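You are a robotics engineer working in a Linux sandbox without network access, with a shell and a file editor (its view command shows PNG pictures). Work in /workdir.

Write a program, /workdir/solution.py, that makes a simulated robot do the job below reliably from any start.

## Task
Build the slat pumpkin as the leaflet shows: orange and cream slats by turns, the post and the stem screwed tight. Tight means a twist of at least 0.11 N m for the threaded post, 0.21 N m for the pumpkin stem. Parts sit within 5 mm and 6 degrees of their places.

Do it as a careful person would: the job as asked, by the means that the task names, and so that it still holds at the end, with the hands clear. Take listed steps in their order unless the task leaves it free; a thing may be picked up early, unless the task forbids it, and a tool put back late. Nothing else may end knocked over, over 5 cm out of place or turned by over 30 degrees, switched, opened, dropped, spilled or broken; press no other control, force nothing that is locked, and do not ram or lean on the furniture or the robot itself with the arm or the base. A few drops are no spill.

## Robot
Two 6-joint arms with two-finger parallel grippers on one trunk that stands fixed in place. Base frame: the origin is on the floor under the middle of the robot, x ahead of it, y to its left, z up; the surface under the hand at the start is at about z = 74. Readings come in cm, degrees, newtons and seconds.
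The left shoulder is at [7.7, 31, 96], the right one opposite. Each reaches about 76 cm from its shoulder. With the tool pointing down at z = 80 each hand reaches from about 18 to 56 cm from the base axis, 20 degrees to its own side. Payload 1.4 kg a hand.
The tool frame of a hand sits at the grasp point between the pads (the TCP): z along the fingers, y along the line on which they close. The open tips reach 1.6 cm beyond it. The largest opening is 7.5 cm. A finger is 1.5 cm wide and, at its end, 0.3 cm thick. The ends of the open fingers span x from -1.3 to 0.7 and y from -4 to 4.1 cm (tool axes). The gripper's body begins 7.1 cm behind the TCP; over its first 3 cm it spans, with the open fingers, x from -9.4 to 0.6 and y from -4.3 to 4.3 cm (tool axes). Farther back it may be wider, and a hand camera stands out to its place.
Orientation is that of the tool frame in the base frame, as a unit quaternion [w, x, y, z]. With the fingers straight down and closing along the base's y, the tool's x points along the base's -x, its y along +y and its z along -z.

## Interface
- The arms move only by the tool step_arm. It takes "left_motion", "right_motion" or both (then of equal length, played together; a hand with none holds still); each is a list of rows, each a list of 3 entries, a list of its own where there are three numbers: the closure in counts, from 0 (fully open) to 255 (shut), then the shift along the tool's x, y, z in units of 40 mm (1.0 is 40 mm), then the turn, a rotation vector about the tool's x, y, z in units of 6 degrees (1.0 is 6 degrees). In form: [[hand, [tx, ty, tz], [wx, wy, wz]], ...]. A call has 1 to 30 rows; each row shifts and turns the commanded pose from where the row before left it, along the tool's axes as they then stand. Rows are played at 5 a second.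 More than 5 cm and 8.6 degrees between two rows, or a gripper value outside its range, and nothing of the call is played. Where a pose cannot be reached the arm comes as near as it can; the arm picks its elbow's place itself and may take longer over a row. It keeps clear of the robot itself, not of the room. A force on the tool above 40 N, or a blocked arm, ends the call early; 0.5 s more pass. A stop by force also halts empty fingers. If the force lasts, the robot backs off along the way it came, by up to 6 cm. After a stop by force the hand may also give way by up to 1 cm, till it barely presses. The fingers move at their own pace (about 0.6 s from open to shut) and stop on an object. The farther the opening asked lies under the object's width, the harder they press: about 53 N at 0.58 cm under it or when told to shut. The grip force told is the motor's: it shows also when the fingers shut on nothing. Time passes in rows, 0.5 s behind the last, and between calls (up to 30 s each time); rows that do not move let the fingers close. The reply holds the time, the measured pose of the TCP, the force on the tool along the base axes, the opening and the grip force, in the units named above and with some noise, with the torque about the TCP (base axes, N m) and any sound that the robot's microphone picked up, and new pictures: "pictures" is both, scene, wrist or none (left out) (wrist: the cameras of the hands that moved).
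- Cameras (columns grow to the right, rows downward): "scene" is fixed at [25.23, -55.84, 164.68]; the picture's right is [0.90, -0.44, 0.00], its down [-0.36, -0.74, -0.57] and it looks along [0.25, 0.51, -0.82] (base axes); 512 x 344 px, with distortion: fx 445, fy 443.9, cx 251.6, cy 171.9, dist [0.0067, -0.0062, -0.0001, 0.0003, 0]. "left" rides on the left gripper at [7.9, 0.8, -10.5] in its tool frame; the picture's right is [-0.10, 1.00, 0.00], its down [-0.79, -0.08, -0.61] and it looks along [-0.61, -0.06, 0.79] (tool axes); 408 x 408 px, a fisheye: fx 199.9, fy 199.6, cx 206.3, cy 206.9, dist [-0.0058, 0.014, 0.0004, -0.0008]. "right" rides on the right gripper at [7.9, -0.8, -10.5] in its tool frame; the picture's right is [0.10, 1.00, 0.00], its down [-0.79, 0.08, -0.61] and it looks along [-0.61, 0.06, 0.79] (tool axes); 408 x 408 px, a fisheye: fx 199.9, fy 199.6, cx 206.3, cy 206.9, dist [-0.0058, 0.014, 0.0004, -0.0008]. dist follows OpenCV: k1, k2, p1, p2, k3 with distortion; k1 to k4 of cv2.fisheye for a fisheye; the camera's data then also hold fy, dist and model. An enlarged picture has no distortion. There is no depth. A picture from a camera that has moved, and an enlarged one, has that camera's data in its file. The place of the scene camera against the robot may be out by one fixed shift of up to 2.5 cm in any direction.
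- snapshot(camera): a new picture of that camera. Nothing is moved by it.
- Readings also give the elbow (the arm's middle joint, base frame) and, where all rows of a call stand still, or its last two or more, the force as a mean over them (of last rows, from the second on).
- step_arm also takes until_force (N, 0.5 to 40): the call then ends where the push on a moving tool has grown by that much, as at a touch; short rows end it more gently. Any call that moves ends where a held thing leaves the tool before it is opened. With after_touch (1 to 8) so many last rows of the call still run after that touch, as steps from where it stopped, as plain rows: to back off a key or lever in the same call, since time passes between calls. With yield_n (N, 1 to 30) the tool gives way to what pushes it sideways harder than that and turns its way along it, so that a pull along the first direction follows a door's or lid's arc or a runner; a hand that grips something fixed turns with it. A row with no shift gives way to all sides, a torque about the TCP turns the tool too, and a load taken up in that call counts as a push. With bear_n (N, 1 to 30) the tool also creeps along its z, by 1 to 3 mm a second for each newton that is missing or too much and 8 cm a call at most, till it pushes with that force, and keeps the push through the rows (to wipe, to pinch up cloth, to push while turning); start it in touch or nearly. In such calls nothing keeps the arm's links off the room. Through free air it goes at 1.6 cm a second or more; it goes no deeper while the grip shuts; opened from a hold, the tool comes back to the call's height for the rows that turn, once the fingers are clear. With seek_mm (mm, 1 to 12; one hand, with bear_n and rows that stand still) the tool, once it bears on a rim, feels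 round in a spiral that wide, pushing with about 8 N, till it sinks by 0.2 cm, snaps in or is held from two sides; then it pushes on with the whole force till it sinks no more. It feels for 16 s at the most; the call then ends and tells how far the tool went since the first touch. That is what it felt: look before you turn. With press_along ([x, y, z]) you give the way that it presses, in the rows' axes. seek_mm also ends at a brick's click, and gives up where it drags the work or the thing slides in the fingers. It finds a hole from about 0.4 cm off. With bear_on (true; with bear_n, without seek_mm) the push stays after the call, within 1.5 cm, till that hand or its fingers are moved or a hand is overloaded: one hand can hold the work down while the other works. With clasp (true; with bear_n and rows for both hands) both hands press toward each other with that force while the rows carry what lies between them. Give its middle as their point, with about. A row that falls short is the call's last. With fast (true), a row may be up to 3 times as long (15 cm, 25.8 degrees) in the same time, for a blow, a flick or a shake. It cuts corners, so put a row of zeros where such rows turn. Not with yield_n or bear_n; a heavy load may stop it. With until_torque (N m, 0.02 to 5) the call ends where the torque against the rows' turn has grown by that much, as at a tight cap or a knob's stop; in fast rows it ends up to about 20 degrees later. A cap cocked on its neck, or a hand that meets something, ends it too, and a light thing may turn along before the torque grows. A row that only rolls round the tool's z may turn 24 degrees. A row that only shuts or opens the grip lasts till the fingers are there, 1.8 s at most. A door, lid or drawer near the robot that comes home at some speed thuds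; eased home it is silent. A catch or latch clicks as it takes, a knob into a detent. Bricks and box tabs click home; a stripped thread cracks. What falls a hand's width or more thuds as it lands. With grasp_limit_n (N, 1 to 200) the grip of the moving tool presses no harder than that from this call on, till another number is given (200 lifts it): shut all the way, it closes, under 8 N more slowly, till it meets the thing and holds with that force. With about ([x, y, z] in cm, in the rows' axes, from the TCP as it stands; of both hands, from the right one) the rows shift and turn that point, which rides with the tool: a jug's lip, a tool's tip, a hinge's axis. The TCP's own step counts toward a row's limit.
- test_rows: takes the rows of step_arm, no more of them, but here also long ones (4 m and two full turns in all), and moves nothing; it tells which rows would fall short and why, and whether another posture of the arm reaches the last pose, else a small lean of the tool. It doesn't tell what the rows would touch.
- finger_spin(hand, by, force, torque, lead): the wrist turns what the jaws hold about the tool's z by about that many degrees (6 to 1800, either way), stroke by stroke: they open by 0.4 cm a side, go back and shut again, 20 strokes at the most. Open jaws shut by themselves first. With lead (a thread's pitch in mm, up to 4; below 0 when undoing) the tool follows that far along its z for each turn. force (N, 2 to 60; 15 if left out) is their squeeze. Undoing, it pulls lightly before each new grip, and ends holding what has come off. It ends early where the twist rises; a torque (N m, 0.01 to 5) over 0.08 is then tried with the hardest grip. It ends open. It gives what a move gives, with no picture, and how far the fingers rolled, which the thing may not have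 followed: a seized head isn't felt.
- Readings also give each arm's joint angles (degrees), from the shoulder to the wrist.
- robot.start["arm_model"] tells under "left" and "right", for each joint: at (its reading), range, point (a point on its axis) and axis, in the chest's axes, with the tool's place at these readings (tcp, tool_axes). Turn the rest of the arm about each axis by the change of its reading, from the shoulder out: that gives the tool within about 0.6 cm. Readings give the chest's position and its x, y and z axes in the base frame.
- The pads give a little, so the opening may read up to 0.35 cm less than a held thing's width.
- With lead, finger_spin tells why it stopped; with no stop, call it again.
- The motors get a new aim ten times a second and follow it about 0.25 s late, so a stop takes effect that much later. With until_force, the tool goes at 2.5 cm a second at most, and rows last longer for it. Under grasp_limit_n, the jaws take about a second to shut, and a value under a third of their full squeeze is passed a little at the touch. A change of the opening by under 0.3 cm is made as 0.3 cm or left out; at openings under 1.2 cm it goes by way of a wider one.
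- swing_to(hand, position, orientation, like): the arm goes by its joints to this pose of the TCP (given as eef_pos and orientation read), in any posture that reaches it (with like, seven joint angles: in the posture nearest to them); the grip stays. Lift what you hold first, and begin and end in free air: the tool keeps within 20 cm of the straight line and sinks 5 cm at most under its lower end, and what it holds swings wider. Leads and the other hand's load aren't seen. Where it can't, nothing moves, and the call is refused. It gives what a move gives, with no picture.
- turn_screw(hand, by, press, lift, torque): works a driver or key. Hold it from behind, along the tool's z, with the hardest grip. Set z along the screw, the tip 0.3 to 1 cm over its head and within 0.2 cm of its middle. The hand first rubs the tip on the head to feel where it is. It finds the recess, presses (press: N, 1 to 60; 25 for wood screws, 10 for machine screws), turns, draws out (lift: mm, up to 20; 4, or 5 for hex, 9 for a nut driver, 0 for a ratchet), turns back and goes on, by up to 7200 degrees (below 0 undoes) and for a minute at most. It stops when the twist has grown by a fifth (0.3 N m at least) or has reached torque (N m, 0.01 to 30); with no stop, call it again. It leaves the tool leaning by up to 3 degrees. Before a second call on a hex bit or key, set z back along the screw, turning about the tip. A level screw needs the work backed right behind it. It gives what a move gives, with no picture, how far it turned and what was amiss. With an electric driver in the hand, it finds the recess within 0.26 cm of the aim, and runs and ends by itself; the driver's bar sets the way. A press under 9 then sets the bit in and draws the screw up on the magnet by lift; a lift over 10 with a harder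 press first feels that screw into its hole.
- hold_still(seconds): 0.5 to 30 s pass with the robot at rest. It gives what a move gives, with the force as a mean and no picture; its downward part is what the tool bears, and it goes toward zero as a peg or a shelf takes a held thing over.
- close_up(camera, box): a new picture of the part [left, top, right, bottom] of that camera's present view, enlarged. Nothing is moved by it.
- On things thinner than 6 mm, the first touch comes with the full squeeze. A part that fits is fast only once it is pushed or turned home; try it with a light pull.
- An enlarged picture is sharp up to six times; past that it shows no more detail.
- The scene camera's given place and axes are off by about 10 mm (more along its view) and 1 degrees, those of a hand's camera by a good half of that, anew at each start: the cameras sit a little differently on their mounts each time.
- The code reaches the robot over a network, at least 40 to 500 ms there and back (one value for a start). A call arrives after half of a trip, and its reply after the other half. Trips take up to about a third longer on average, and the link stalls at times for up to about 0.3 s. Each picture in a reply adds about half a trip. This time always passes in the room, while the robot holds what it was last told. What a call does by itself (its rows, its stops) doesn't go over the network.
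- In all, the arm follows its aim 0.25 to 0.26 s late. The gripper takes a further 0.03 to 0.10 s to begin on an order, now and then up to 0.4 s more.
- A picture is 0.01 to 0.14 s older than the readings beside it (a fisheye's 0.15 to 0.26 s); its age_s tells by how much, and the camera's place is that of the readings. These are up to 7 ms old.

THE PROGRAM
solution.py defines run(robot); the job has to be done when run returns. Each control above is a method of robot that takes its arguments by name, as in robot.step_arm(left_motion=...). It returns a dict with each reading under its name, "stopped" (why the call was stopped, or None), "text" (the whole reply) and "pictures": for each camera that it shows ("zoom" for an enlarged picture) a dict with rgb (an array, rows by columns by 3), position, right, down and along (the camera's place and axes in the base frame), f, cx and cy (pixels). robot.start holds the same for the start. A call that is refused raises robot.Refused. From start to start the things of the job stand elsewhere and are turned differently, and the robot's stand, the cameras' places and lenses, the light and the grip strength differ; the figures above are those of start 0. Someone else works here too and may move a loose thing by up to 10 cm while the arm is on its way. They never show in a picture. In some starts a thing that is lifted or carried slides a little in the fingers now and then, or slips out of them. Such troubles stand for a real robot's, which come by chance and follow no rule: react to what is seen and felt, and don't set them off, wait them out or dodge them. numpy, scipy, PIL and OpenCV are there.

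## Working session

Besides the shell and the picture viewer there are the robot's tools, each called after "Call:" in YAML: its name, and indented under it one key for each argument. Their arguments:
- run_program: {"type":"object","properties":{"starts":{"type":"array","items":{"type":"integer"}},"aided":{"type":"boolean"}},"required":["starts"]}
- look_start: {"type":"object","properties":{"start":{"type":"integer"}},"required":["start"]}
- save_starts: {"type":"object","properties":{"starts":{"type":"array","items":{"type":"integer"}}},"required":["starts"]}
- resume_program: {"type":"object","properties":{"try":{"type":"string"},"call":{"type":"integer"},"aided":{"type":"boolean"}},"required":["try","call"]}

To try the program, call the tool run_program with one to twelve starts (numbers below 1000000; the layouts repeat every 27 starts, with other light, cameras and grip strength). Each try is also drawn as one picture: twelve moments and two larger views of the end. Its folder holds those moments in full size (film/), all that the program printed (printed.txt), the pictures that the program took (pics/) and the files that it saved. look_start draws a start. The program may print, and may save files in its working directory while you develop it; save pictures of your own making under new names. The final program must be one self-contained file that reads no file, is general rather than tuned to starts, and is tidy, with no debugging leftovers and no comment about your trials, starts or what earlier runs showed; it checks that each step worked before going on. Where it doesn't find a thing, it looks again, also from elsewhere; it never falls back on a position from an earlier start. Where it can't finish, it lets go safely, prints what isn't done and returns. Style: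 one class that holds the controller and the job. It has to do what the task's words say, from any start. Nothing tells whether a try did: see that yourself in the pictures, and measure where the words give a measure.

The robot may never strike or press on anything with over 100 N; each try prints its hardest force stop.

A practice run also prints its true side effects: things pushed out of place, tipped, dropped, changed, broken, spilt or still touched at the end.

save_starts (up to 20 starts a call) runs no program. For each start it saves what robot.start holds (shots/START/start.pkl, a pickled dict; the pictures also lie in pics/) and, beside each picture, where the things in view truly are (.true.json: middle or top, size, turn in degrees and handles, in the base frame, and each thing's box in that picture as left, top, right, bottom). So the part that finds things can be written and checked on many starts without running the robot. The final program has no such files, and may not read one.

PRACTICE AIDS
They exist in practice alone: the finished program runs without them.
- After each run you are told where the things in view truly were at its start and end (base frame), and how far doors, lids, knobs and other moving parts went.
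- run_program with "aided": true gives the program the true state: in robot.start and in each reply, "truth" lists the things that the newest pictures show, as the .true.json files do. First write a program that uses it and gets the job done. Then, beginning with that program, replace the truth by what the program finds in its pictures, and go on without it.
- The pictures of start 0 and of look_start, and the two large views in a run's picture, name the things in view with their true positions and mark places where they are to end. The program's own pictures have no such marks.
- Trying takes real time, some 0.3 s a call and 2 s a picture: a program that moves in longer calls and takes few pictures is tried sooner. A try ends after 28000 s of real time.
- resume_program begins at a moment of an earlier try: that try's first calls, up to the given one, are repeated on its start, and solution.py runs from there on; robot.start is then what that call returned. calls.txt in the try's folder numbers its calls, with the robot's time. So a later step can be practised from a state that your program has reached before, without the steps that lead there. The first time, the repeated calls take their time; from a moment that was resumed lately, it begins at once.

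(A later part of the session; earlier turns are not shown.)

```bash
cd /workdir/dev; wc -l *.py | tail -100 | head -30; cat a_head.py
```

```text
     9 e20.py
    21 e21.py
     6 e22.py
     6 e23.py
     3 e24.py
    10 e25.py
    24 e26.py
    11 e27.py
    32 e3.py
    45 e4.py
    36 e5.py
    55 e6.py
    16 e7.py
    15 e8.py
    13 e9.py
   183 e_slats.py
    35 f_job.py
    46 off.py
  1646 sol.py
  1642 sol_old.py
    14 t1.py
     8 t10.py
    25 t11.py
    30 t12.py
    11 t13.py
     7 t14.py
    14 t15.py
    11 t16.py
    11 t17.py
    21 t18.py
"""Builds the slat pumpkin: disc, post, five orange slats, five cream slats, leaf cap, stem.

Lengths are in cm and angles in degrees. Poses are 4 x 4 matrices in the base frame.
"""
from itertools import product
from types import SimpleNamespace

import cv2
import numpy as np
from scipy.optimize import least_squares
from scipy.spatial.transform import Rotation

# The arms.
JOINTS = [0, 1, 3, 4, 5, 6]                                 # the real ones among the seven readings
FRICTION = np.array([0.27, 0.8, 0.65, 0.65, 0.66, 0.45])    # how far a moving joint trails its aim
STIFFNESS = np.array([1.4, 1.4, 1.4, 0.175, 0.175, 0.175])  # N m for a degree between aim and motor
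SLACK = np.array([0.16, 0.07, 0.02, 0.02, 0.06, 0.05])      # how far a link trails its motor
WRIST_FOLD = 105.0                                          # both wrist bends together; then the hand meets the forearm
FINGER_END = (0.68, 0.16, 1.58)                             # tool x, y beyond the pad, z
FINGER_HULL = [(x, y, z) for z, back, thick in ((1.7, -1.3, 0.4), (-7.0, -5.0, 2.2))
               for x in (back, 0.75) for y in (0.0, thick)]
CAMERA_PLACE = (7.92, 0.75, -10.46)                         # on the left hand; the right is mirrored
UP = np.array([0.0, 0.0, 1.0])

# The kit.
TABLE, TABLE_END = 74.0, 75.0                               # its height, and the x at which the leaflet stands
DISC_TOP = 76.4
DISC_RADIUS = 7.4
SLOT_INNER, SLOT_OUTER, SLOT_WIDTH = 2.38, 5.02, 0.64
POST_RADIUS, POST_LENGTH, STUD_RADIUS = 0.95, 13.0, 0.4
LOWER_STUD, UPPER_STUD = 1.2, 2.3                           # how far they stand out of the disc and the post
STUD_TIP = POST_LENGTH + UPPER_STUD
RACK_TOP, RACK_PITCH = 76.0, 4.1
SLAT_CORNERS = [                                            # from the disc's axis and top, without the tab
    (1.12, 0.0), (6.32, 0.0), (7.32, 0.55), (8.17, 1.55), (8.82, 3.1), (9.22, 4.9), (9.32, 6.5), (9.17, 8.3),
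    (8.72, 9.7), (8.12, 10.8), (7.32, 11.7), (6.42, 12.3), (5.52, 12.55), (4.62, 12.45), (3.72, 12.1),
    (3.02, 11.6), (1.97, 11.6), (1.97, 12.5), (1.75, 12.8), (1.12, 12.8)]
TAB_CORNER = np.array([4.85, 0.0, -1.3])                    # the outer end of the tab's underside
CAP_RADIUS, CAP_HEIGHT, CAP_HOLLOW = 2.7, 2.2, 1.0
CAP_TOP = POST_LENGTH - CAP_HOLLOW + CAP_HEIGHT             # above the disc's top, once it sits
LEAF_CORNERS = [(2.6, -0.6), (3.35, -1.45), (4.65, -1.6), (6.1, -0.8), (7.1, 0.0),
                (6.1, 0.8), (4.65, 1.6), (3.35, 1.45), (2.6, 0.6)]
STEM_PROFILE = [(1.5, 0.0), (1.5, 1.45), (1.3, 2.6), (1.3, 4.1), (1.42, 4.6), (1.22, 4.8)]

# The way of working.
WORK_SPOT = np.array([29.0, 0.0, DISC_TOP])                 # here both hands reach the work from straight above
SLAT_SPOT = np.array([30.0, 0.0, DISC_TOP])                 # here the wrists clear the chest at the near slots
NEAREST_RIM = 23.3                                          # the least x of the rim at a slot, for the wrist's sake
PECKS = [(0, 0), (0, 0), (0, 0), (0.15, 0), (-0.15, 0), (0, 0), (0, 0.13), (0, -0.13),
         (0.15, 0), (-0.15, 0), (0.28, 0), (-0.28, 0)]      # how far ahead of a stud and beside it to try
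SLAT_GRIP, SLAT_PITCH = np.array([5.8, 0.0, 10.2]), 23.0    # where the fingers take a slat, and their lean
HIGH = 99.0                                                 # a height at which a hand may cross the table
CLEAR = 93.0                                                # a height above all that stands on the table


def turn(vector):
    """The rotation matrix of a rotation vector."""
    return cv2.Rodrigues(np.radians(np.asarray(vector, float)))[0]


def turn_vector(rotation):
    return np.degrees(Rotation.from_matrix(rotation[:3, :3]).as_rotvec())


def frame(place=(0, 0, 0), rotation=None):
    pose = np.eye(4)
    pose[:3, 3] = place
    if rotation is not None:
        pose[:3, :3] = rotation
    return pose


def upright(place, yaw=0.0):
    return frame(place, turn([0, 0, yaw]))


def tool_pose(place, yaw, pitch):
    """Fingers down, leaning forward by pitch, with the camera looking along the heading yaw."""
    return frame(place, turn([0, 0, yaw]) @ turn([0, -pitch, 0]) @ np.diag([-1.0, 1.0, -1.0]))


def inverse(pose):
    return frame(-pose[:3, :3].T @ pose[:3, 3], pose[:3, :3].T)


def carry(pose, points):
    return np.asarray(points, float) @ pose[:3, :3].T + pose[:3, 3]


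def shifted(pose, shift):
    return frame(pose[:3, 3] + shift, pose[:3, :3])


def turned(pose, vector, pivot):
    """The pose turned about a point; both are given in the base frame."""
    rotation = turn(vector)
    return frame(pivot + rotation @ (pose[:3, 3] - pivot), rotation @ pose[:3, :3])


def nudged(pose, step):
    """The pose after a small shift and turn along its own axes."""
    return pose @ frame(step[:3], turn(step[3:]))


def gap(pose, goal):
    """The shift and the turn that lead from one pose to another, along the base axes."""
    return np.r_[goal[:3, 3] - pose[:3, 3], turn_vector(goal[:3, :3] @ pose[:3, :3].T)]


def heading(vector):
    return np.degrees(np.arctan2(vector[1], vector[0]))


def looking(tool):
    """The heading along which the camera of a tool looks."""
    return heading(tool[:3, 2] - tool[:3, 0])


def outward(yaw):
    return np.array([np.cos(np.radians(yaw)), np.sin(np.radians(yaw)), 0.0])


def wrap(angle, period=360.0):
    return (angle + period / 2) % period - period / 2


def length(vector):
    return float(np.linalg.norm(vector))


def circle(middle, radius, count=16):
    return np.asarray(middle, float) + radius * np.array([outward(a) for a in np.arange(count) * 360 / count])


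def tool_at(arm, angles, jacobian=False):
    """Forward kinematics; on request also the tool's motion for a degree of each joint."""
    rotation, shift, axes, points = np.eye(3), np.zeros(3), [], []
    for axis, point, change in zip(arm.axes, arm.points, angles - arm.rest):
        axes.append(rotation @ axis)
        points.append(rotation @ point + shift)
        rotation = rotation @ turn(axis * change)
        shift = points[-1] - rotation @ point
    pose = frame(shift, rotation) @ arm.rest_pose
    if not jacobian:
        return pose
    axes = np.array(axes)
    return pose, np.vstack([np.radians(np.cross(axes, pose[:3, 3] - np.array(points))).T, axes.T])


def angles_for(arm, goal, near):
    """Inverse kinematics; None where the pose is out of the arm's reach."""
    angles = np.array(near, float)
    for _ in range(40):
        pose, jacobian = tool_at(arm, angles, True)
        miss = gap(pose, goal)
        if np.abs(miss).max() < 1e-3:
            return angles
        step = np.linalg.solve(jacobian.T @ jacobian + 1e-4 * np.eye(6), jacobian.T @ miss)
        angles += step * min(1.0, 20 / np.abs(step).max())
        angles[2] = max(angles[2], 14.0)
    return None


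def droop(arm, angles):
    """How far the hand's weight bends the two wrist joints past their motors."""
    pose, jacobian = tool_at(arm, angles, True)
    lever = pose[:3, :3] @ [-3.9, 0.0, -12.0]
    sinking = -(np.degrees(jacobian[2]) + np.cross(jacobian[3:].T, lever)[:, 2])
    torque = 0.12 * sinking
    return np.array([0, 0, 0, 0.43, 0, 0]) * torque + np.array([0, 0, 0, 0.25, 0.16, 0]) * np.tanh(torque / 0.1)


def make_view(picture, pose=None):
    """A picture with its lens and the pose of its camera."""
    if pose is None:
        axes = np.array([picture['right'], picture['down'], picture['along']], float).T
        pose = frame(picture['position'], Rotation.from_matrix(axes).as_matrix())
    rgb = np.asarray(picture['rgb'], np.float32)
    return SimpleNamespace(
        rgb=rgb, hidden=np.zeros(rgb.shape[:2], np.uint8), pose=pose, model=picture.get('model'),
        focal=np.array([picture['f'], picture.get('fy', picture['f'])], float),
        centre=np.array([picture['cx'], picture['cy']], float),
        bend=np.array(picture.get('dist', [0, 0, 0, 0]), float))


def project(view, points):
    local = (np.asarray(points, float) - view.pose[:3, 3]) @ view.pose[:3, :3]
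    k = view.bend
    if view.model == 'fisheye':
        aside = np.hypot(local[..., :1], local[..., 1:2]) + 1e-9
        angle = np.arctan2(aside, local[..., 2:])
        a = angle ** 2
        flat = local[..., :2] / aside * angle * (1 + a * (k[0] + a * (k[1] + a * (k[2] + a * k[3]))))
    else:
        flat = local[..., :2] / np.maximum(local[..., 2:], 1e-3)
        a = np.minimum((flat ** 2).sum(-1, keepdims=True), 2.0)
        flat = flat * (1 + a * (k[0] + a * k[1]))
    return flat * view.focal + view.centre


def in_picture(view, pixels, margin=2):
    height, width = view.rgb.shape[:2]
    inside = ((pixels >= margin) & (pixels <= [width - 1 - margin, height - 1 - margin])).all(-1)
    if view.model == 'fisheye':
        inside &= np.linalg.norm(pixels - view.centre, axis=-1) < 1.08 * view.focal[0]
    return inside


def sample(image, pixels):
    flat = pixels.reshape(-1, 2).astype(np.float32)
    padded = np.vstack([flat, np.zeros((-len(flat) % 1024, 2), np.float32)]).reshape(-1, 1024, 2)
    values = cv2.remap(image, padded[..., 0], padded[..., 1], cv2.INTER_LINEAR, borderMode=cv2.BORDER_REPLICATE)
    return values.reshape((-1,) + image.shape[2:])[:len(flat)].reshape(pixels.shape[:-1] + image.shape[2:])


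def level_grid(middle, half, step):
    """A square of points on a level plane, x along the rows and y along the columns."""
    marks = np.arange(-round(half / step), round(half / step) + 1) * step
    x, y = np.meshgrid(marks, marks, indexing='ij')
    return np.asarray(middle, float) + np.stack([x, y, 0 * x], -1)


def slot_pattern(yaw, step, scale):
    grid = level_grid([0, 0, 0], 6.0, step) / scale
    radius = np.hypot(grid[..., 0], grid[..., 1])
    off = np.radians(wrap(np.degrees(np.arctan2(grid[..., 1], grid[..., 0])) - yaw, 36))
    along, across = radius * np.cos(off), np.abs(radius * np.sin(off))
    slots = (along > SLOT_INNER) & (along < SLOT_OUTER) & (across < SLOT_WIDTH / 2 + 0.03)
    slots = cv2.GaussianBlur(slots.astype(np.float32), (0, 0), 0.12 / step)
    face = (radius > 1.2) & (radius < 5.9)
    return ((slots - slots[face].mean()) * face).astype(np.float32)


def find_slots(view, middle, half, step=0.12):
    """Searches a level square for the disc's ten dark slots. Gives a score and the disc's pose."""
    grid = level_grid(middle, half + 6.0, step)
    pixels = project(view, grid)
    grey = sample(view.rgb.mean(-1), pixels)
    kernel = cv2.getStructuringElement(cv2.MORPH_ELLIPSE, (int(1.4 / step) | 1,) * 2)
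    dark = np.clip(1 - (grey + 3) / (cv2.morphologyEx(grey, cv2.MORPH_CLOSE, kernel) + 3), 0, 0.6)
    dark = (dark * in_picture(view, pixels)).astype(np.float32)
    best, eye = (-1.0, None), view.pose[:3, 3]
    for scale in (0.93, 1.0, 1.07):
        for yaw in np.arange(0.0, 36.0, 3.0):
            pattern = slot_pattern(yaw, step, scale)
            match = cv2.matchTemplate(dark, pattern, cv2.TM_CCORR) / np.maximum(pattern, 0).sum()
            row, column = np.unravel_index(match.argmax(), match.shape)
            if match[row, column] > best[0]:
                place = grid[row + len(pattern) // 2, column + len(pattern) // 2]
                best = float(match[row, column]), upright(eye + (place - eye) / scale, yaw)
    return best


def solid(rings, spacing=0.45):
    """The edges of a solid, given as level rings of corners that run counter-clockwise, from the bottom up.

    There is a row for each point on the edges, with its place, the way along the edge and the
    normals of the two faces that meet there.
    """
    rings = np.array(rings, float)
    sides, rises = np.roll(rings, -1, 1) - rings, rings[1:] - rings[:-1]
    walls = np.cross(sides[:-1], rises)
    walls /= np.linalg.norm(walls, axis=2, keepdims=True)
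    faces = np.concatenate([0 * rings[:1] - UP, walls, 0 * rings[:1] + UP])
    rows = []

    def edge(start, span, first, second):
        count = max(1, round(length(span) / spacing))
        rows.extend([start + span * (k + 0.5) / count, span / length(span), first, second] for k in range(count))

    for level, corner in np.ndindex(rings.shape[:2]):
        edge(rings[level, corner], sides[level, corner], faces[level, corner], faces[level + 1, corner])
        if level < len(walls):
            edge(rings[level, corner], rises[level, corner], walls[level, corner], walls[level, corner - 1])
    return np.array(rows)


def prism(corners, low, high, spacing=0.45):
    return solid([[(x, y, z) for x, y in corners] for z in (low, high)], spacing)


def rod(profile, sides=24, spacing=0.45):
    """The edges of a turned part, from its radius at each height."""
    return solid([circle([0, 0, z], radius, sides) for radius, z in profile], spacing)


def moved_edges(pose, edges):
    edges = edges @ pose[:3, :3].T
    edges[:, 0] += pose[:3, 3]
    return edges


def cut(edges, low=-np.inf, high=np.inf, front=np.inf):
    """The edges between two heights that lie behind the x given as front."""
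    x, _, z = edges[:, 0].T
    return edges[(z > low) & (z < high) & (x < front)]


def creases(edges):
    """These edges, made to count whenever they are in view and not only when they lie on the outline."""
    edges = edges.copy()
    edges[:, 2], edges[:, 3] = UP, -UP
    return edges


def slat_edges(spacing):
    return moved_edges(frame(rotation=turn([90, 0, 0])), prism(SLAT_CORNERS, -0.3, 0.3, spacing))


def in_slots(edges, slots):
    """Copies of these edges, turned about the disc's axis to each of these slots."""
    return np.vstack([edges[:0]] + [moved_edges(upright([0, 0, 0], 36 * slot), edges) for slot in slots])


def slot_edges(slots):
    """The rims of these slots of the disc, in the form that prism gives."""
    rims = [([along, side * SLOT_WIDTH / 2, 0], side * np.array([0, 1, 0]))
            for along in np.linspace(SLOT_INNER + 0.25, SLOT_OUTER - 0.25, 7) for side in (1, -1)]
    rims += [([along, across, 0], side * np.array([1, 0, 0]))
             for across in (-0.13, 0.0, 0.13) for along, side in ((SLOT_INNER, -1), (SLOT_OUTER, 1))]
    return in_slots(np.array([[point, np.cross(way, UP), UP + 0.01 * way, -UP] for point, way in rims]), slots)


def on_outline(edges, eye):
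    """Which points of the edges lie on the thing's outline, seen from eye (in the thing's frame)."""
    rays = eye[..., None, :] - edges[:, 0]
    return (rays * edges[:, 2]).sum(-1) * (rays * edges[:, 3]).sum(-1) < 0


def tints(view):
    """Brightness, red against blue and green against both, on a scale that the light does not change."""
    red, green, blue = np.moveaxis(np.log(view.rgb + 14), -1, 0)
< truncated lines 364-368 >
... """Notes that the picture shows nothing but some other thing within the hull of these points."""
    local = (points - view.pose[:3, 3]) @ view.pose[:3, 2]
    pixels = project(view, points[local > 0.5])
    if len(pixels) > 2:
        hull = cv2.convexHull(np.round(np.clip(pixels, -5000, 5000)).astype(np.int32))
        cv2.fillConvexPoly(view.hidden, hull, 1)
        cv2.polylines(view.hidden, [hull], True, 1, 5)


def in_sight(view, pixels, margin=3):
    columns, rows = np.moveaxis(np.clip(np.round(pixels), 0, np.array(view.hidden.shape[::-1]) - 1).astype(int), -1, 0)
    return in_picture(view, pixels, margin) & (view.hidden[rows, columns] == 0)


def outline_scores(view, edges, poses, blur, even=False, contrasts=(0.2,)):
    """For each pose, how well the thing's outline lies on edges of the picture (0 to 1).

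    With even, the ends of a thing that stands upright in the picture count as much as its long sides.
    An edge counts in full once it is clearly stronger than each of the contrasts.
    """
    poses = np.asarray(poses)
    scale = view.focal[0] / np.median(np.linalg.norm(poses[:, :3, 3] - view.pose[:3, 3], axis=1))
    sigma = max(0.8, blur * scale)
    smooth = cv2.GaussianBlur(tints(view), (0, 0), sigma) * sigma * 2.5
    slopes = [np.gradient(smooth, axis=axis) for axis in (1, 0)]
    scores = []
    for part in np.array_split(poses, 1 + len(poses) * len(edges) // 400000):
        eyes = np.einsum('mi,mij->mj', view.pose[:3, 3] - part[:, :3, 3], part[:, :3, :3])
        which, edge = np.nonzero(on_outline(edges, eyes))
        points, tangents = np.einsum('nij,nkj->kni', part[which, :3, :3], edges[edge, :2])
        points += part[which, :3, 3]
        pixels = project(view, points)
        along = (project(view, points + 0.01 * tangents) - pixels) * 100 / scale
        size = np.linalg.norm(along, axis=1) + 1e-9
        x, y = (along / size[:, None]).T[:, :, None]
        right, down = (sample(slope, pixels) for slope in slopes)
        step = np.linalg.norm(y * right - x * down, axis=1) - 1.5 * np.linalg.norm(x * right + y * down, axis=1)
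        step, seen, shares = np.tanh(np.maximum(step, 0)[:, None] / contrasts).mean(1), in_sight(view, pixels), []
        for weight in (size * x[:, 0] ** 4, size * y[:, 0] ** 4) if even else (size,):
            hits, total, whole = (np.bincount(which, weight * value, len(part)) for value in (seen * step, seen, 1))
            shares.append(hits / np.maximum(total, 0.35 * whole + 1e-9))
        scores.append(np.mean(shares, 0))
    return np.concatenate(scores)


def poses_about(pose, x=0.0, y=0.0, yaw=0.0, step=0.2, yaw_step=3.0):
    """Poses up to so far from this one along its own x and y and about its own z."""
    def marks(reach, step):
        return np.arange(-round(reach / step), round(reach / step) + 1) * step
    poses = np.array([pose @ upright([0, 0, 0], angle) for angle in marks(yaw, yaw_step)])
    shifts = np.array([[a, b, 0] for a in marks(x, step) for b in marks(y, step)]) @ pose[:3, :3].T
    poses = np.repeat(poses[None], len(shifts), 0)
    poses[:, :, :3, 3] += shifts[:, None]
    return poses.reshape(-1, 4, 4)


def trace_edges(view, image, points, normals, tangents, reach):
    """Finds the nearest step in the image beside each point of an outline.

    A grey image has to grow brighter along the normal; in a colour image any step counts.
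    Gives the pixels found, the outline's normals in the picture and the steps' heights.
    """
    pixels = project(view, points)
    along = project(view, points + 0.01 * tangents) - pixels
    along /= np.linalg.norm(along, axis=1, keepdims=True) + 1e-12
    across = np.c_[-along[:, 1], along[:, 0]]
    across *= np.where(((project(view, points + 0.01 * normals) - pixels) * across).sum(1) < 0, -1, 1)[:, None]
    marks = np.arange(-reach - 1, reach + 1.01, 0.5)
    spots = (pixels[:, None, None] + marks[None, :, None, None] * across[:, None, None]
             + np.array([-1.0, 0.0, 1.0])[None, None, :, None] * along[:, None, None])
    profile = sample(image, spots).mean(2)
    steps = profile[:, 2:] - profile[:, :-2]
    if steps.ndim == 3:
        steps = np.linalg.norm(steps, axis=2)
    marks = marks[1:-1]
    peak = np.clip((steps * np.exp(-0.5 * (marks / (1.2 * reach)) ** 2)).argmax(1), 1, len(marks) - 2)
    before, height, after = (steps[np.arange(len(peak)), peak + k] for k in (-1, 0, 1))
    offset = marks[peak] + 0.5 * np.clip(0.5 * (before - after) / np.minimum(before - 2 * height + after, -1e-6), -1, 1)
    return pixels + offset[:, None] * across, across, np.maximum(height, 0)


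def fit_outline(view, edges, guess, spread, reaches=(0.3, 0.2, 0.12, 0.12), pivot=(0, 0, 0), dark=False):
    """Fits a thing's pose to the edges in a picture.

    spread tells how far the pose may be from the guess, as a shift along and a turn about the
    thing's own axes at the pivot; dark, that the thing is darker than what lies around it. Gives
    the pose, the share of its outline that lies on an edge and the doubt left in each of the six ways.
    """
    spread, back = np.asarray(spread, float), frame(-np.asarray(pivot, float))
    guess, edges = guess @ frame(pivot), moved_edges(back, edges)
    image = cv2.GaussianBlur(view.rgb.mean(-1) if dark else view.rgb, (0, 0), 0.7)
    change, share, information = np.zeros(6), 0.0, np.zeros((6, 6))
    for reach in reaches:
        pose = nudged(guess, change)
        outline = edges[on_outline(edges, carry(inverse(pose), view.pose[:3, 3]))]
        outline = outline[in_sight(view, project(view, carry(pose, outline[:, 0])), 5)]
        if len(outline) < 8:
            return pose @ back, 0.0, spread
        points, placed = outline[:, 0], carry(pose, outline[:, 0])
        reach = max(2, round(reach * view.focal[0] / np.median(np.linalg.norm(placed - view.pose[:3, 3], axis=1))))
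        normals, tangents = (outline[:, 2] + outline[:, 3]) @ pose[:3, :3].T, outline[:, 1] @ pose[:3, :3].T
        found, across, height = trace_edges(view, image, placed, normals, tangents, reach)
        trust = np.clip(height / (np.percentile(height, 60 if dark else 40) + 1e-6), 0, 1) ** 2

        def misses(step):
            return ((project(view, carry(nudged(guess, step), points)) - found) * across).sum(1)

        for _ in range(4):
            miss = misses(change)
            jacobian = np.array([(misses(change + 1e-3 * e) - miss) / 1e-3 for e in np.eye(6)]).T
            weight = trust / (1 + (miss / max(0.5, reach / 4)) ** 2)
            information = jacobian.T @ (jacobian * weight[:, None]) + np.diag(spread ** -2)
            change = change - np.linalg.solve(information, jacobian.T @ (weight * miss) + change / spread ** 2)
        share = float(((np.abs(misses(change)) < max(1.0, reach / 4)) & (trust > 0.05)).mean())
    return nudged(guess, change) @ back, share, np.sqrt(np.diag(np.linalg.inv(information)))


def finger_ends(view):
    """The pixels of the two open fingers' ends in an enlarged picture, or None."""
    grey = cv2.GaussianBlur(view.rgb.mean(-1), (0, 0), 0.8)[:200]
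    grey = cv2.resize(grey, None, fx=4, fy=4, interpolation=cv2.INTER_CUBIC)
    ends = []
    for start in (0, grey.shape[1] // 2):
        half = grey[:, start:start + grey.shape[1] // 2]
        finger, ground = np.percentile(half[-80:], 5), np.median(half[:half.shape[0] // 2])
        if ground < 1.25 * finger:
            return None
        _, labels, stats, _ = cv2.connectedComponentsWithStats((half < (finger + ground) / 2).astype(np.uint8))
        rows, columns = np.nonzero(labels == 1 + stats[1:, cv2.CC_STAT_AREA].argmax())
        end = rows < rows.min() + 12
        if rows.min() == 0 or np.ptp(columns[end]) > 80:
            return None
        ends.append([(start + columns[end].mean() + 0.5) / 4 - 0.5, (rows.min() + 0.5) / 4 - 0.5])
    return np.array(ends)


SLAT_EDGES = slat_edges(0.6)
HORN_CORNERS = [(1.12, -0.3), (1.75, -0.3), (1.75, 0.3), (1.12, 0.3)]
HELD_SLAT_EDGES = np.vstack([                               # its foot, its horn's top and its shoulder
    cut(prism(HORN_CORNERS, 0, 12.8, 0.03), high=0.6, front=1.3),
    creases(cut(prism(HORN_CORNERS, 0, 12.8, 0.04), low=12.79)),
    [edge for edge in cut(slat_edges(0.04), low=12.0) if edge[0, 0] > 3 and abs(edge[1, 1]) > 0.9]])
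DISC_EDGES = rod([(DISC_RADIUS, TABLE - DISC_TOP), (DISC_RADIUS, -0.2)], 48, 1.0)
POST_EDGES = np.vstack([rod([(POST_RADIUS, 0), (POST_RADIUS, POST_LENGTH)]),
                        rod([(STUD_RADIUS, POST_LENGTH), (STUD_RADIUS, POST_LENGTH + UPPER_STUD)])])
POST_RIM_EDGES = creases(cut(POST_EDGES, POST_LENGTH - 0.01, POST_LENGTH + 0.01, front=-0.45))
STEM_EDGES = moved_edges(upright([0, 0, 0], 22.5), rod(STEM_PROFILE, 8, 0.3))
CAP_EDGES = np.vstack([rod([(CAP_RADIUS, 0), (CAP_RADIUS, CAP_HEIGHT - 0.1), (CAP_RADIUS - 0.1, CAP_HEIGHT)], 40)] + [
    prism(np.array(LEAF_CORNERS) * side, CAP_HEIGHT - 0.42, CAP_HEIGHT - 0.1) for side in (1, -1)])
STUD_EDGES = np.vstack([rod([(POST_RADIUS, POST_LENGTH - 0.1), (POST_RADIUS, POST_LENGTH)]),
                        rod([(STUD_RADIUS, POST_LENGTH), (STUD_RADIUS, STUD_TIP - 0.1), (0.3, STUD_TIP)], 16, 0.15)])
SHOULDER_EDGES = cut(SLAT_EDGES, 11.0)
CAP_SEAT = frame([0, 0, POST_LENGTH - CAP_HOLLOW])

# How a part is tracked in the hand: the edges that show there and the contrasts that they may have;
# the turns about its own axis that a grip may give it; what speaks against a slide ahead, one upward
# and a turn in the fingers, and against their opposites; how far a fit may move it from there.
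SLAT = SimpleNamespace(
    in_hand=HELD_SLAT_EDGES, contrasts=(0.04, 0.5), twists=(0,),
    slide_costs=[(0.25, 0.1, 0.012), (-0.2, -0.04, -0.007)], spread=(0.15, 0.15, 0.2, 0.6, 1, 0.2))
ROUND = dict(
    contrasts=(0.2,), slide_costs=[(0.15, 0.06, 0.012), (-0.15, -0.06, -0.012)], spread=(0.3, 0.3, 0.3, 1, 1, 4))

# Further, for the round parts: their edges and those that show before they are picked up; their
# tints against the table's, and points that show them; the turns in which they look different; the
# height at which they stand; the height of the grip, the fingers' opening for it and their width in
# it; how deep their bore begins; the height of their stud's tip over the disc; the height and width
# at which to lift the work once they are on.
POST = SimpleNamespace(
    name='post', in_hand=np.vstack([POST_EDGES, POST_RIM_EDGES]), twists=(0,), **ROUND,
    edges=POST_EDGES, shown=np.vstack([cut(POST_EDGES, 3.2), POST_RIM_EDGES]),
    tint=(-0.1, 0.66, 0.13), probes=[(0, 0, 5), (0, 0, 8), (0, 0, 11)], turns=[0],
    level=TABLE + 0.6, grip=12.7, opening=4.5, width=1.8, mouth=0.0, stud=LOWER_STUD,
    handle=(POST_LENGTH + 0.4, 0.75))
CAP = SimpleNamespace(
    name='cap', in_hand=CAP_EDGES, twists=(0, -5, 5, -10, 10), **ROUND, edges=CAP_EDGES, shown=CAP_EDGES,
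    tint=(-0.4, 0.14, 0.68), probes=circle([0, 0, CAP_HEIGHT], 1.7, 5), turns=range(0, 180, 6),
    level=TABLE, grip=2.2, opening=7.5, width=5.25, mouth=CAP_HOLLOW, stud=STUD_TIP, handle=(CAP_TOP + 0.15, 0.75))
STEM = SimpleNamespace(
    name='stem', in_hand=STEM_EDGES, twists=(0, -11.25, 11.25, 22.5), **ROUND, edges=STEM_EDGES, shown=STEM_EDGES,
    tint=(-0.72, 0.29, -0.04), probes=[(0, 0, 1), (0, 0, 2.5), (0, 0, 4)], turns=[0, 15, 30],
    level=TABLE, grip=3.9, opening=5.0, width=2.5, mouth=0.0, stud=STUD_TIP, handle=(CAP_TOP + 2.5, 2.6))


def locate(view, part, middle, half, least):
    """Searches a square of the table for a standing part, by its tint and then by its outline.

    Gives its pose, or None where the outline scores less than least.
    """
    places = level_grid([middle[0], middle[1], part.level], half, min(0.3, half / 10)).reshape(-1, 3)
    image = cv2.GaussianBlur(tints(view), (0, 0), 1.0)
    around = project(view, level_grid([middle[0], middle[1], TABLE], half + 8, 0.5).reshape(-1, 3))
    around = sample(image, around[in_sight(view, around)])
    if len(around) < 30:
        return None
    table = np.median(around[around[:, 1] <= np.median(around[:, 1])], axis=0)
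    pixels = project(view, places[:, None] + part.probes)
    likeness = np.exp(-0.5 * (((sample(image, pixels) - table - part.tint) / [0.5, 0.22, 0.22]) ** 2).sum(-1))
    likeness = (likeness * in_sight(view, pixels)).mean(1) * (places[:, 0] < TABLE_END)
    likely = np.argsort(-likeness)[:12000 // len(part.turns)]
    likely = likely[likeness[likely] > 0.2]
    if not len(likely):
        return None
    poses = np.array([upright(place, yaw) for place in places[likely] for yaw in part.turns])
    weights = np.repeat(likeness[likely], len(part.turns)) ** 0.3
    best = np.argsort(-weights * outline_scores(view, part.shown, poses, 0.13, even=True))[:8]
    poses, shares, _ = zip(*[fit_outline(view, part.shown, pose, [0.5, 0.5, 0.2, 0.4, 0.4, 6]) for pose in poses[best]])
    scores = outline_scores(view, part.shown, poses, 0.1, even=True)
    index = (scores * weights[best]).argmax()
    return poses[index] if shares[index] > 0.45 and scores[index] > least else None


def track_held(views, hand, part, held):
    """Measures how a part that hangs upright has slid and turned between the pads, from an earlier pose held.

    The views show it against different grounds. Gives its pose in the tool's frame.
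    """
    def scores(poses, blur):
        return np.mean([outline_scores(view, part.in_hand, poses, blur, True, part.contrasts) for view in views], 0)

    tcp, across = hand[:3, 3], hand[:3, 1]
    ahead = np.cross(across, UP) / length(across[:2])
    upward = np.cross(ahead, across)
    slides = np.array(np.meshgrid(np.arange(-0.6, 0.61, 0.15), np.arange(-2.2, 0.71, 0.1), np.arange(-13.0, 11)))
    slides = slides.reshape(3, -1).T
    leaning = {lean: turned(hand @ held, lean * across, tcp) for lean in set(slides[:, 2])}
    poses = np.array([shifted(leaning[lean], x * ahead + z * upward) for x, z, lean in slides])
    costs = (slides[:, None] * part.slide_costs).max(1).sum(1)
    fits = []
    for index, twist, view in product(np.argsort(costs - scores(poses, 0.08))[:4], part.twists, views):
        pose, share, _ = fit_outline(view, part.in_hand, poses[index] @ upright([0, 0, 0], twist), part.spread,
                                     (0.25, 0.15, 0.1, 0.08), pivot=carry(inverse(poses[index]), tcp))
        fits.append((pose, share, costs[index]))
    poses, shares, costs = zip(*fits)
    best = (scores(poses, 0.05) - costs).argmax()
    return inverse(hand) @ poses[best] if shares[best] > 0.4 else held


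def slat_redness(view, pose):
    """Tells orange from cream, by the narrow faces along the slat's top."""
    pixels = project(view, carry(pose, [[x, 0, z] for x, z in SLAT_CORNERS[10:]]))
    return float(np.median(sample(tints(view), pixels)[:, 1]))


def cut_short(reply):
    return bool(reply['stopped']) or 'out of reach' in reply['text']


def closure_for(width):
    return int(round(np.clip(255 * (1 - width / 7.5), 0, 255)))
```

```bash
cd /workdir/dev; cat b_core.py
```

```text
class PumpkinBuilder:
    """The controller of both arms, and the job."""

    def __init__(self, robot):
        self.robot = robot
        self.reading = robot.start
        self.left, self.right = self.make_arm('left', 1), self.make_arm('right', -1)
        self.disc = None        # the disc's pose, at the middle of its top
        self.disc_stays = []    # x, y and yaw of each place where the disc has been seen at rest
        self.sightings = []
        self.busy = None        # the arm that is not parked
        self.top = None         # the last part that has been set on the disc's axis
        self.racked = []        # the slats as they were found in the racks
        self.filled = set()     # the slots that have a slat
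        self.next_slot = None   # the slot that is being filled, and the heading that it should have

    # ---- The arms ----

    def make_arm(self, name, side):
        start = self.robot.start
        model, chest = start['arm_model'][name], np.array(start['chest position'], float)
        axes = np.array(model['axis'], float)[JOINTS]
        rest_pose = frame(chest + model['tcp'], Rotation.from_matrix(np.array(model['tool_axes']).T).as_matrix())
        lens = make_view(start['pictures'][name])
        mount = frame(np.array(CAMERA_PLACE) * [1, side, 1], rest_pose[:3, :3].T @ lens.pose[:3, :3])
        arm = SimpleNamespace(
            name=name, side=side, rest=np.array(model['at'], float)[JOINTS], rest_pose=rest_pose,
            axes=axes / np.linalg.norm(axes, axis=1, keepdims=True), points=chest + np.array(model['point'])[JOINTS],
            limits=np.array(model['range'], float)[JOINTS].T, lens=lens, drawn_mount=mount, mount=mount,
            offsets=np.zeros(6), foot=np.zeros(3), errors=np.zeros(15), finger_sights=[], way=np.zeros(6), closure=0,
            load=None, held=None)   # the edges of what the hand holds, and its pose in the tool's frame
        arm.motors = arm.rest.copy()
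        arm.aim = arm.rest.copy()
        arm.ahead = angles_for(arm, tool_pose([37, 30 * side, 88], 0, 0), [0, 25, 85, 55, 90, 0])
        return arm

    def call(self, control, **arguments):
        reply = getattr(self.robot, control)(**arguments)
        if 'left_eef_pos' in reply:
            self.reading = reply
            for arm in (self.left, self.right):
                arm.motors = self.read_motors(arm)
        return reply

    def read_motors(self, arm):
        """The motor angles, refined by the finer reading of the tool's pose."""
        angles = np.array(self.reading[arm.name + '_joint angles'], float)[JOINTS]
        w, x, y, z = self.reading[arm.name + '_orientation']
        read = frame(self.reading[arm.name + '_eef_pos'], Rotation.from_quat([x, y, z, w]).as_matrix())
        pose, jacobian = tool_at(arm, angles, True)
        weights = np.array([1, 1, 1, 0.2, 0.2, 0.2]) / 0.015
        system = np.vstack([jacobian * weights[:, None], np.eye(6) / 0.04])
        return angles + np.linalg.lstsq(system, np.r_[gap(pose, read) * weights, np.zeros(6)], rcond=None)[0]

    def width(self, arm):
        return self.reading[arm.name + '_width']

    def bent(self, arm):
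        """The links' angles but for the joints' constant offsets."""
        return arm.motors + droop(arm, arm.motors) - SLACK * arm.way

    def hand(self, arm):
        """Where the tool truly is."""
        return shifted(tool_at(arm, self.bent(arm) + arm.offsets), arm.foot)

    def motors_for(self, arm, pose, margin=1.5):
        """The motor angles that truly bring the tool to this pose, or None."""
        swing = heading(pose[:3, 3] - arm.points[0])
        roll = wrap(heading(pose[:3, :3] @ [-1, 0, 1]) - swing)
        links = angles_for(arm, shifted(pose, -arm.foot), [-arm.side * swing, 25, 85, 55, 90, arm.side * roll])
        if links is None:
            return None
        motors = links - droop(arm, links) - arm.offsets
        room = min((np.minimum(motors, links) - arm.limits[0]).min(), (arm.limits[1] - np.maximum(motors, links)).min(),
                   WRIST_FOLD - links[3] - abs(links[4] - 90), motors[2] / 12)
        return motors if room > margin else None

    def within_reach(self, arm, pose, pivot=None, margin=2.0):
        """The pose itself or, leaning away from the shoulder about the pivot, the nearest one in reach."""
        pivot = pose[:3, 3] if pivot is None else pivot
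        axis = np.cross(outward(heading(pose[:3, 3] - arm.points[0])), UP)
        for lean in range(0, 61, 2):
            leaning = turned(pose, axis * lean, pivot)
            if self.motors_for(arm, leaning, margin) is not None:
                return leaning
        raise RuntimeError(f'the {arm.name} arm does not reach {np.round(pose[:3, 3], 1)}')

    def drawn_in(self, arm, pose):
        """The pose itself or the nearest one in reach on the way to the shoulder."""
        for distance in range(25):
            nearer = shifted(pose, -distance * outward(self.facing(arm, pose[:3, 3])))
            if self.motors_for(arm, nearer, 2.5) is not None:
                return nearer
        return self.within_reach(arm, pose)

    def least_pitch(self, arm, pose_at, pitches):
        """The first of these pitches for which the arm reaches with ease; for a steep one, barely."""
        for pitch in pitches:
            if self.motors_for(arm, pose_at(pitch), 3.5 if pitch < 42 else 2.2) is not None:
                return pitch
        return None

    def play(self, arm, aims, rest=0, **options):
        """Sends the arm's aim through these motor angles, a row for each."""
        poses = [tool_at(arm, aim) for aim in [arm.aim] + list(aims)]
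        rows = []
        for here, there in zip(poses, poses[1:]):
            step = inverse(here) @ there
            rows.append([arm.closure, (step[:3, 3] / 4).tolist(), (turn_vector(step) / 6).tolist()])
        rows += [[arm.closure, [0, 0, 0], [0, 0, 0]]] * rest
        for first in range(0, len(rows), 30):
            before = arm.motors
            reply = self.call('step_arm', **{arm.name + '_motion': rows[first:first + 30]}, **options)
            if cut_short(reply):
                moved = np.abs(arm.motors - before) > 0.15
                arm.way = np.where(moved, np.sign(arm.motors - before), arm.way)
                arm.aim = arm.motors.copy()
                return reply
        if len(aims):
            arm.aim = np.array(aims[-1])
        return reply

    def follow(self, arm, goals, pace=2.5, rest=1, lead=0.0, **options):
        """Takes the motors through these angles, aiming ahead of each by its friction and by lead."""
        aims, here, last_aim = [], arm.motors, arm.aim
        for goal in goals:
            change = gap(tool_at(arm, here), tool_at(arm, goal))
            count = int(np.ceil(max(length(change[:3]) / pace, length(change[3:]) / 6.0,
                                    np.abs(goal - here).max() / 7.0, 1e-3)))
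            moving = np.abs(goal - here) > 0.04
            arm.way = np.where(moving, np.sign(goal - here), arm.way)
            for k in range(1, count + 1):
                aim = here + (goal - here) * k / count + arm.way * FRICTION + lead
                change = gap(tool_at(arm, last_aim), tool_at(arm, aim))
                parts = int(np.ceil(max(length(change[:3]) / 4.5, length(change[3:]) / 8.0, 1e-3)))
                aims += [last_aim + (aim - last_aim) * n / parts for n in range(1, parts + 1)]
                last_aim = aim
            here = goal
        return self.play(arm, aims, rest, **options)

    def need_motors(self, arm, pose):
        motors = self.motors_for(arm, pose)
        if motors is None:
            raise RuntimeError(f'the {arm.name} arm does not reach {np.round(pose[:3, 3], 1)}')
        return motors

    def swing(self, arm, *poses, **options):
        """Goes through these poses by the joints."""
        return self.follow(arm, [self.need_motors(arm, pose) for pose in poses], **options)

    def glide(self, arm, *poses, pace=1.5, start=None, **options):
        """Goes through these poses on straight lines, leaning where the arm's reach asks for it."""
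        here, path = self.hand(arm) if start is None else start, []
        for pose in poses:
            change = gap(here, pose)
            count = int(np.ceil(max(length(change[:3]) / pace, length(change[3:]) / 5.5, 1e-3)))
            for k in range(1, count + 1):
                part = change * k / count
                path.append(self.within_reach(arm, frame(here[:3, 3] + part[:3], turn(part[3:]) @ here[:3, :3])))
            here = pose
        return self.swing(arm, *path, pace=1.2 * pace, **options)

    def land(self, arm, high, low, pace=0.3):
        """Goes by way of one pose to another, making up for what the tool was off at the first."""
        self.glide(arm, high, pace=1.0)
        self.reckon_aim(arm, 1.0)
        self.glide(arm, low, pace=pace)

    @staticmethod
    def reckon_aim(arm, share):
        """After a move through free air, corrects the aim on record by how far the motors trail it."""
        arm.aim = arm.aim + share * (arm.motors + arm.way * FRICTION - arm.aim)

    def peck(self, arm, pose, rise, sink):
        """Lifts the tool over this pose and lowers it straight down past it."""
        top = shifted(pose, rise * UP)
        self.glide(arm, top, pace=0.7, rest=0)
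        self.glide(arm, shifted(pose, -sink * UP), start=top, pace=0.3)

    def lift(self, arm, height, pace=1.2):
        self.glide(arm, shifted(self.hand(arm), height * UP), pace=pace, rest=0)

    def travel(self, arm, pose):
        """Goes to this pose over all that stands on the table; the other hand gets out of the way first."""
        if self.busy not in (None, arm):
            self.park(self.busy)
        self.busy = arm
        here, pose = self.hand(arm), self.drawn_in(arm, pose)
        high = HIGH if arm.load is None else max(HIGH, CLEAR + self.hang(arm, here))
        start, end = (self.drawn_in(arm, shifted(low, max(0, high - low[2, 3]) * UP)) for low in (here, pose))
        if here[2, 3] < high - 1.5:
            self.glide(arm, start, pace=2.5, rest=0)
        if pose[2, 3] < high - 1.5:
            self.swing(arm, end, pace=3.5, rest=0)
            self.glide(arm, pose, start=end, pace=2.5, rest=2)
        else:
            self.swing(arm, pose, pace=3.5, rest=2)
        self.reckon_aim(arm, 0.5)

    @staticmethod
    def hang(arm, tool):
        """How far the hand's load hangs below the TCP in this pose."""
        return tool[2, 3] - carry(tool @ arm.held, arm.load[:, 0])[:, 2].min()

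    def park(self, arm):
        self.travel(arm, self.park_pose(arm))
        self.busy = None

    def push_lead(self, arm, point, force):
        """How far the aim has to lead the motors for this point of the tool to push with this force."""
        pose, jacobian = tool_at(arm, arm.motors, True)
        motion = np.degrees(jacobian[:3]).T + np.cross(jacobian[3:].T, pose[:3, :3] @ point)
        return motion @ force / 100 / STIFFNESS

    def ease(self, arm, aim, rows=3, **options):
        """Brings the aim evenly to these motor angles."""
        return self.play(arm, [arm.aim + (aim - arm.aim) * (k + 1) / rows for k in range(rows)], rest=1, **options)

    def set_fingers(self, arm, width):
        """Opens to this width, or shuts (0). Gives the width reached."""
        arm.closure = closure_for(width)
        self.play(arm, [], rest=1)
        self.play(arm, [], rest=2)
        return self.width(arm)

    def holds(self, arm):
        return self.width(arm) > 0.25

    def release(self, arm, opening):
        """Stops pushing, then opens the fingers."""
        self.ease(arm, arm.motors, 2)
        self.set_fingers(arm, opening)
        arm.load = arm.held = None

    def carried(self, arm):
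        """The pose of what the hand holds."""
        return self.hand(arm) @ arm.held

    @staticmethod
    def holding(arm, place, yaw):
        """The tool's pose, looking along yaw, in which the held part stands upright at this place."""
        tool = inverse(arm.held)
        return upright(place, yaw - looking(tool)) @ tool

    # ---- The cameras and their calibration ----

    def camera(self, arm):
        return self.hand(arm) @ arm.mount

    def close_up(self, arm, points, border=10):
        """An enlarged picture, from this hand, of the part that shows these points."""
        arm.lens.pose = self.camera(arm)
        pixels = project(arm.lens, points)
        size = np.array(arm.lens.rgb.shape[1::-1])
        low = np.clip(pixels.min(0) - border, 0, size - 40)
        high = np.clip(pixels.max(0) + border, low + 40, size)
        reply = self.call('close_up', camera=arm.name, box=[int(v) for v in (*low, *high)])
        view = make_view(reply['pictures']['zoom'], self.camera(arm))
        hand, half = self.hand(arm), self.width(arm) / 2
        for side in (1, -1):
            cover(view, carry(hand, [[x, side * (half + y), z] for x, y, z in FINGER_HULL]))
        cover(view, carry(hand, [[x, y, -6.5] for x in (-9, 1) for y in (-5, 5)]))
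        return view

    def sight_fingers(self, arm):
        """Notes where the open fingers' ends show in the hand's camera."""
        view = make_view(self.call('close_up', camera=arm.name, box=[136, 160, 276, 300])['pictures']['zoom'])
        ends = finger_ends(view)
        if ends is None:
            return False
        flat = (ends - view.centre) / view.focal
        sight = self.width(arm), flat
        if np.abs(self.finger_misses(arm.drawn_mount, *sight)).max() > 1.8:
            return False
        arm.finger_sights.append(sight)
        return True

    @staticmethod
    def finger_misses(mount, width, flat):
        x, beyond, z = FINGER_END
        local = carry(inverse(mount), [[x, side * (width / 2 + beyond), z] for side in (-1, 1)])
        return ((local[:, :2] / local[:, 2:] - flat) * local[:, 2:]).ravel()

    def sight_disc(self, arm, doubt=2.5):
        """Measures the disc's pose by its slots, as this hand's camera sees it. None if it is not there."""
        middle = self.disc[:3, 3]
        view = self.close_up(arm, circle(middle, 5.5 + doubt), 4)
        score, pose = find_slots(view, middle, doubt + 1.0)
        if score < 0.2:
            return None
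        pose, share, doubts = fit_outline(view, slot_edges(range(10)), pose, [3, 3, 3, 8, 8, 8],
                                          (0.45, 0.3, 0.2, 0.12, 0.12), dark=True)
        if share < 0.45:
            return None
        if length(pose[:2, 3] - middle[:2]) > 2.8:
            self.disc_moved(upright([*pose[:2, 3], DISC_TOP], heading(pose[:3, 0])))
        self.sightings.append(SimpleNamespace(
            arm=arm, angles=self.bent(arm), seen=inverse(view.pose) @ pose, stay=len(self.disc_stays) - 1,
            noise=np.hypot(0.4 * doubts, [0.05, 0.05, 0.08, 0.13, 0.13, 0.08])))
        return pose

    def disc_moved(self, pose):
        """Begins a new stay of the disc, at about this pose."""
        self.disc = pose
        self.disc_stays.append(np.r_[pose[:2, 3], heading(pose[:3, 0])])

    @staticmethod
    def apply_errors(arm, errors):
        """The tool's reading is nearly true straight ahead; the arm's foot makes up for the offsets there."""
        arm.errors, arm.offsets, arm.mount = errors, errors[:6], nudged(arm.drawn_mount, errors[6:12])
        arm.foot = errors[12:] + tool_at(arm, arm.ahead)[:3, 3] - tool_at(arm, arm.ahead + arm.offsets)[:3, 3]

    @staticmethod
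    def sighted_pose(sighting):
        arm = sighting.arm
        return shifted(tool_at(arm, sighting.angles + arm.offsets), arm.foot) @ arm.mount @ sighting.seen

    def calibrate(self):
        """Fits joint offsets, camera mounts and the disc's places to all that has been sighted."""
        arms = (self.left, self.right)
        usual = np.tile([0.6, 0.8, 1.0, 3.0, 1.5, 2.5, 0.5, 0.5, 0.9, 0.7, 0.7, 0.7, 0.3, 0.3, 0.2], 2)
        stays = np.array(self.disc_stays).reshape(-1, 3)
        for index, sighting in {s.stay: s for s in self.sightings}.items():
            stays[index, 2] += wrap(heading(self.sighted_pose(sighting)[:3, 0]) - stays[index, 2], 36)

        def misses(values):
            parts = [values[:30] / usual, (values[30:] - stays.ravel()) / 30]
            for arm, errors in zip(arms, values[:30].reshape(2, 15)):
                self.apply_errors(arm, errors)
                parts += [self.finger_misses(arm.mount, *sight) / 0.015 for sight in arm.finger_sights]
            for sighting in self.sightings:
                x, y, yaw = values[30 + 3 * sighting.stay:][:3]
                seen = self.sighted_pose(sighting)
                parts.append(np.r_[seen[:3, 3] - [x, y, DISC_TOP], np.degrees(seen[:2, 2]),
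                                   wrap(heading(seen[:3, 0]) - yaw, 36)] / sighting.noise)
            return np.concatenate(parts)

        values = np.r_[self.left.errors, self.right.errors, stays.ravel()]
        weights = np.ones(len(misses(values)))
        for _ in range(3):
            values = least_squares(lambda v: misses(v) * weights, values, method='lm', max_nfev=4 * len(values)).x
            weights = (1 + (misses(values) / 3) ** 2) ** -0.5
        self.disc_stays = list(values[30:].reshape(-1, 3))
        if self.disc_stays:
            x, y, yaw = self.disc_stays[-1]
            self.disc = upright([x, y, DISC_TOP], yaw)
        return misses(values)

    # ---- Places for the hands ----

    def park_pose(self, arm):
        return tool_pose([26, 38 * arm.side, 99], 0, 15)

    def viewing_pose(self, arm, place, yaw, pitch, height, dip=22.0):
        """A pose at this height from which the camera sees the place clear of the fingers."""
        pose = tool_pose([0, 0, height], yaw, pitch)
        eye = carry(pose, CAMERA_PLACE)
        slope = np.tan(np.radians(pitch + 37.6 - dip))
        spot = eye + (eye[2] - place[2]) * slope * outward(yaw)
        return shifted(pose, (place - spot) * [1, 1, 0])

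    def facing(self, arm, place):
        return heading(place - arm.points[0])
```

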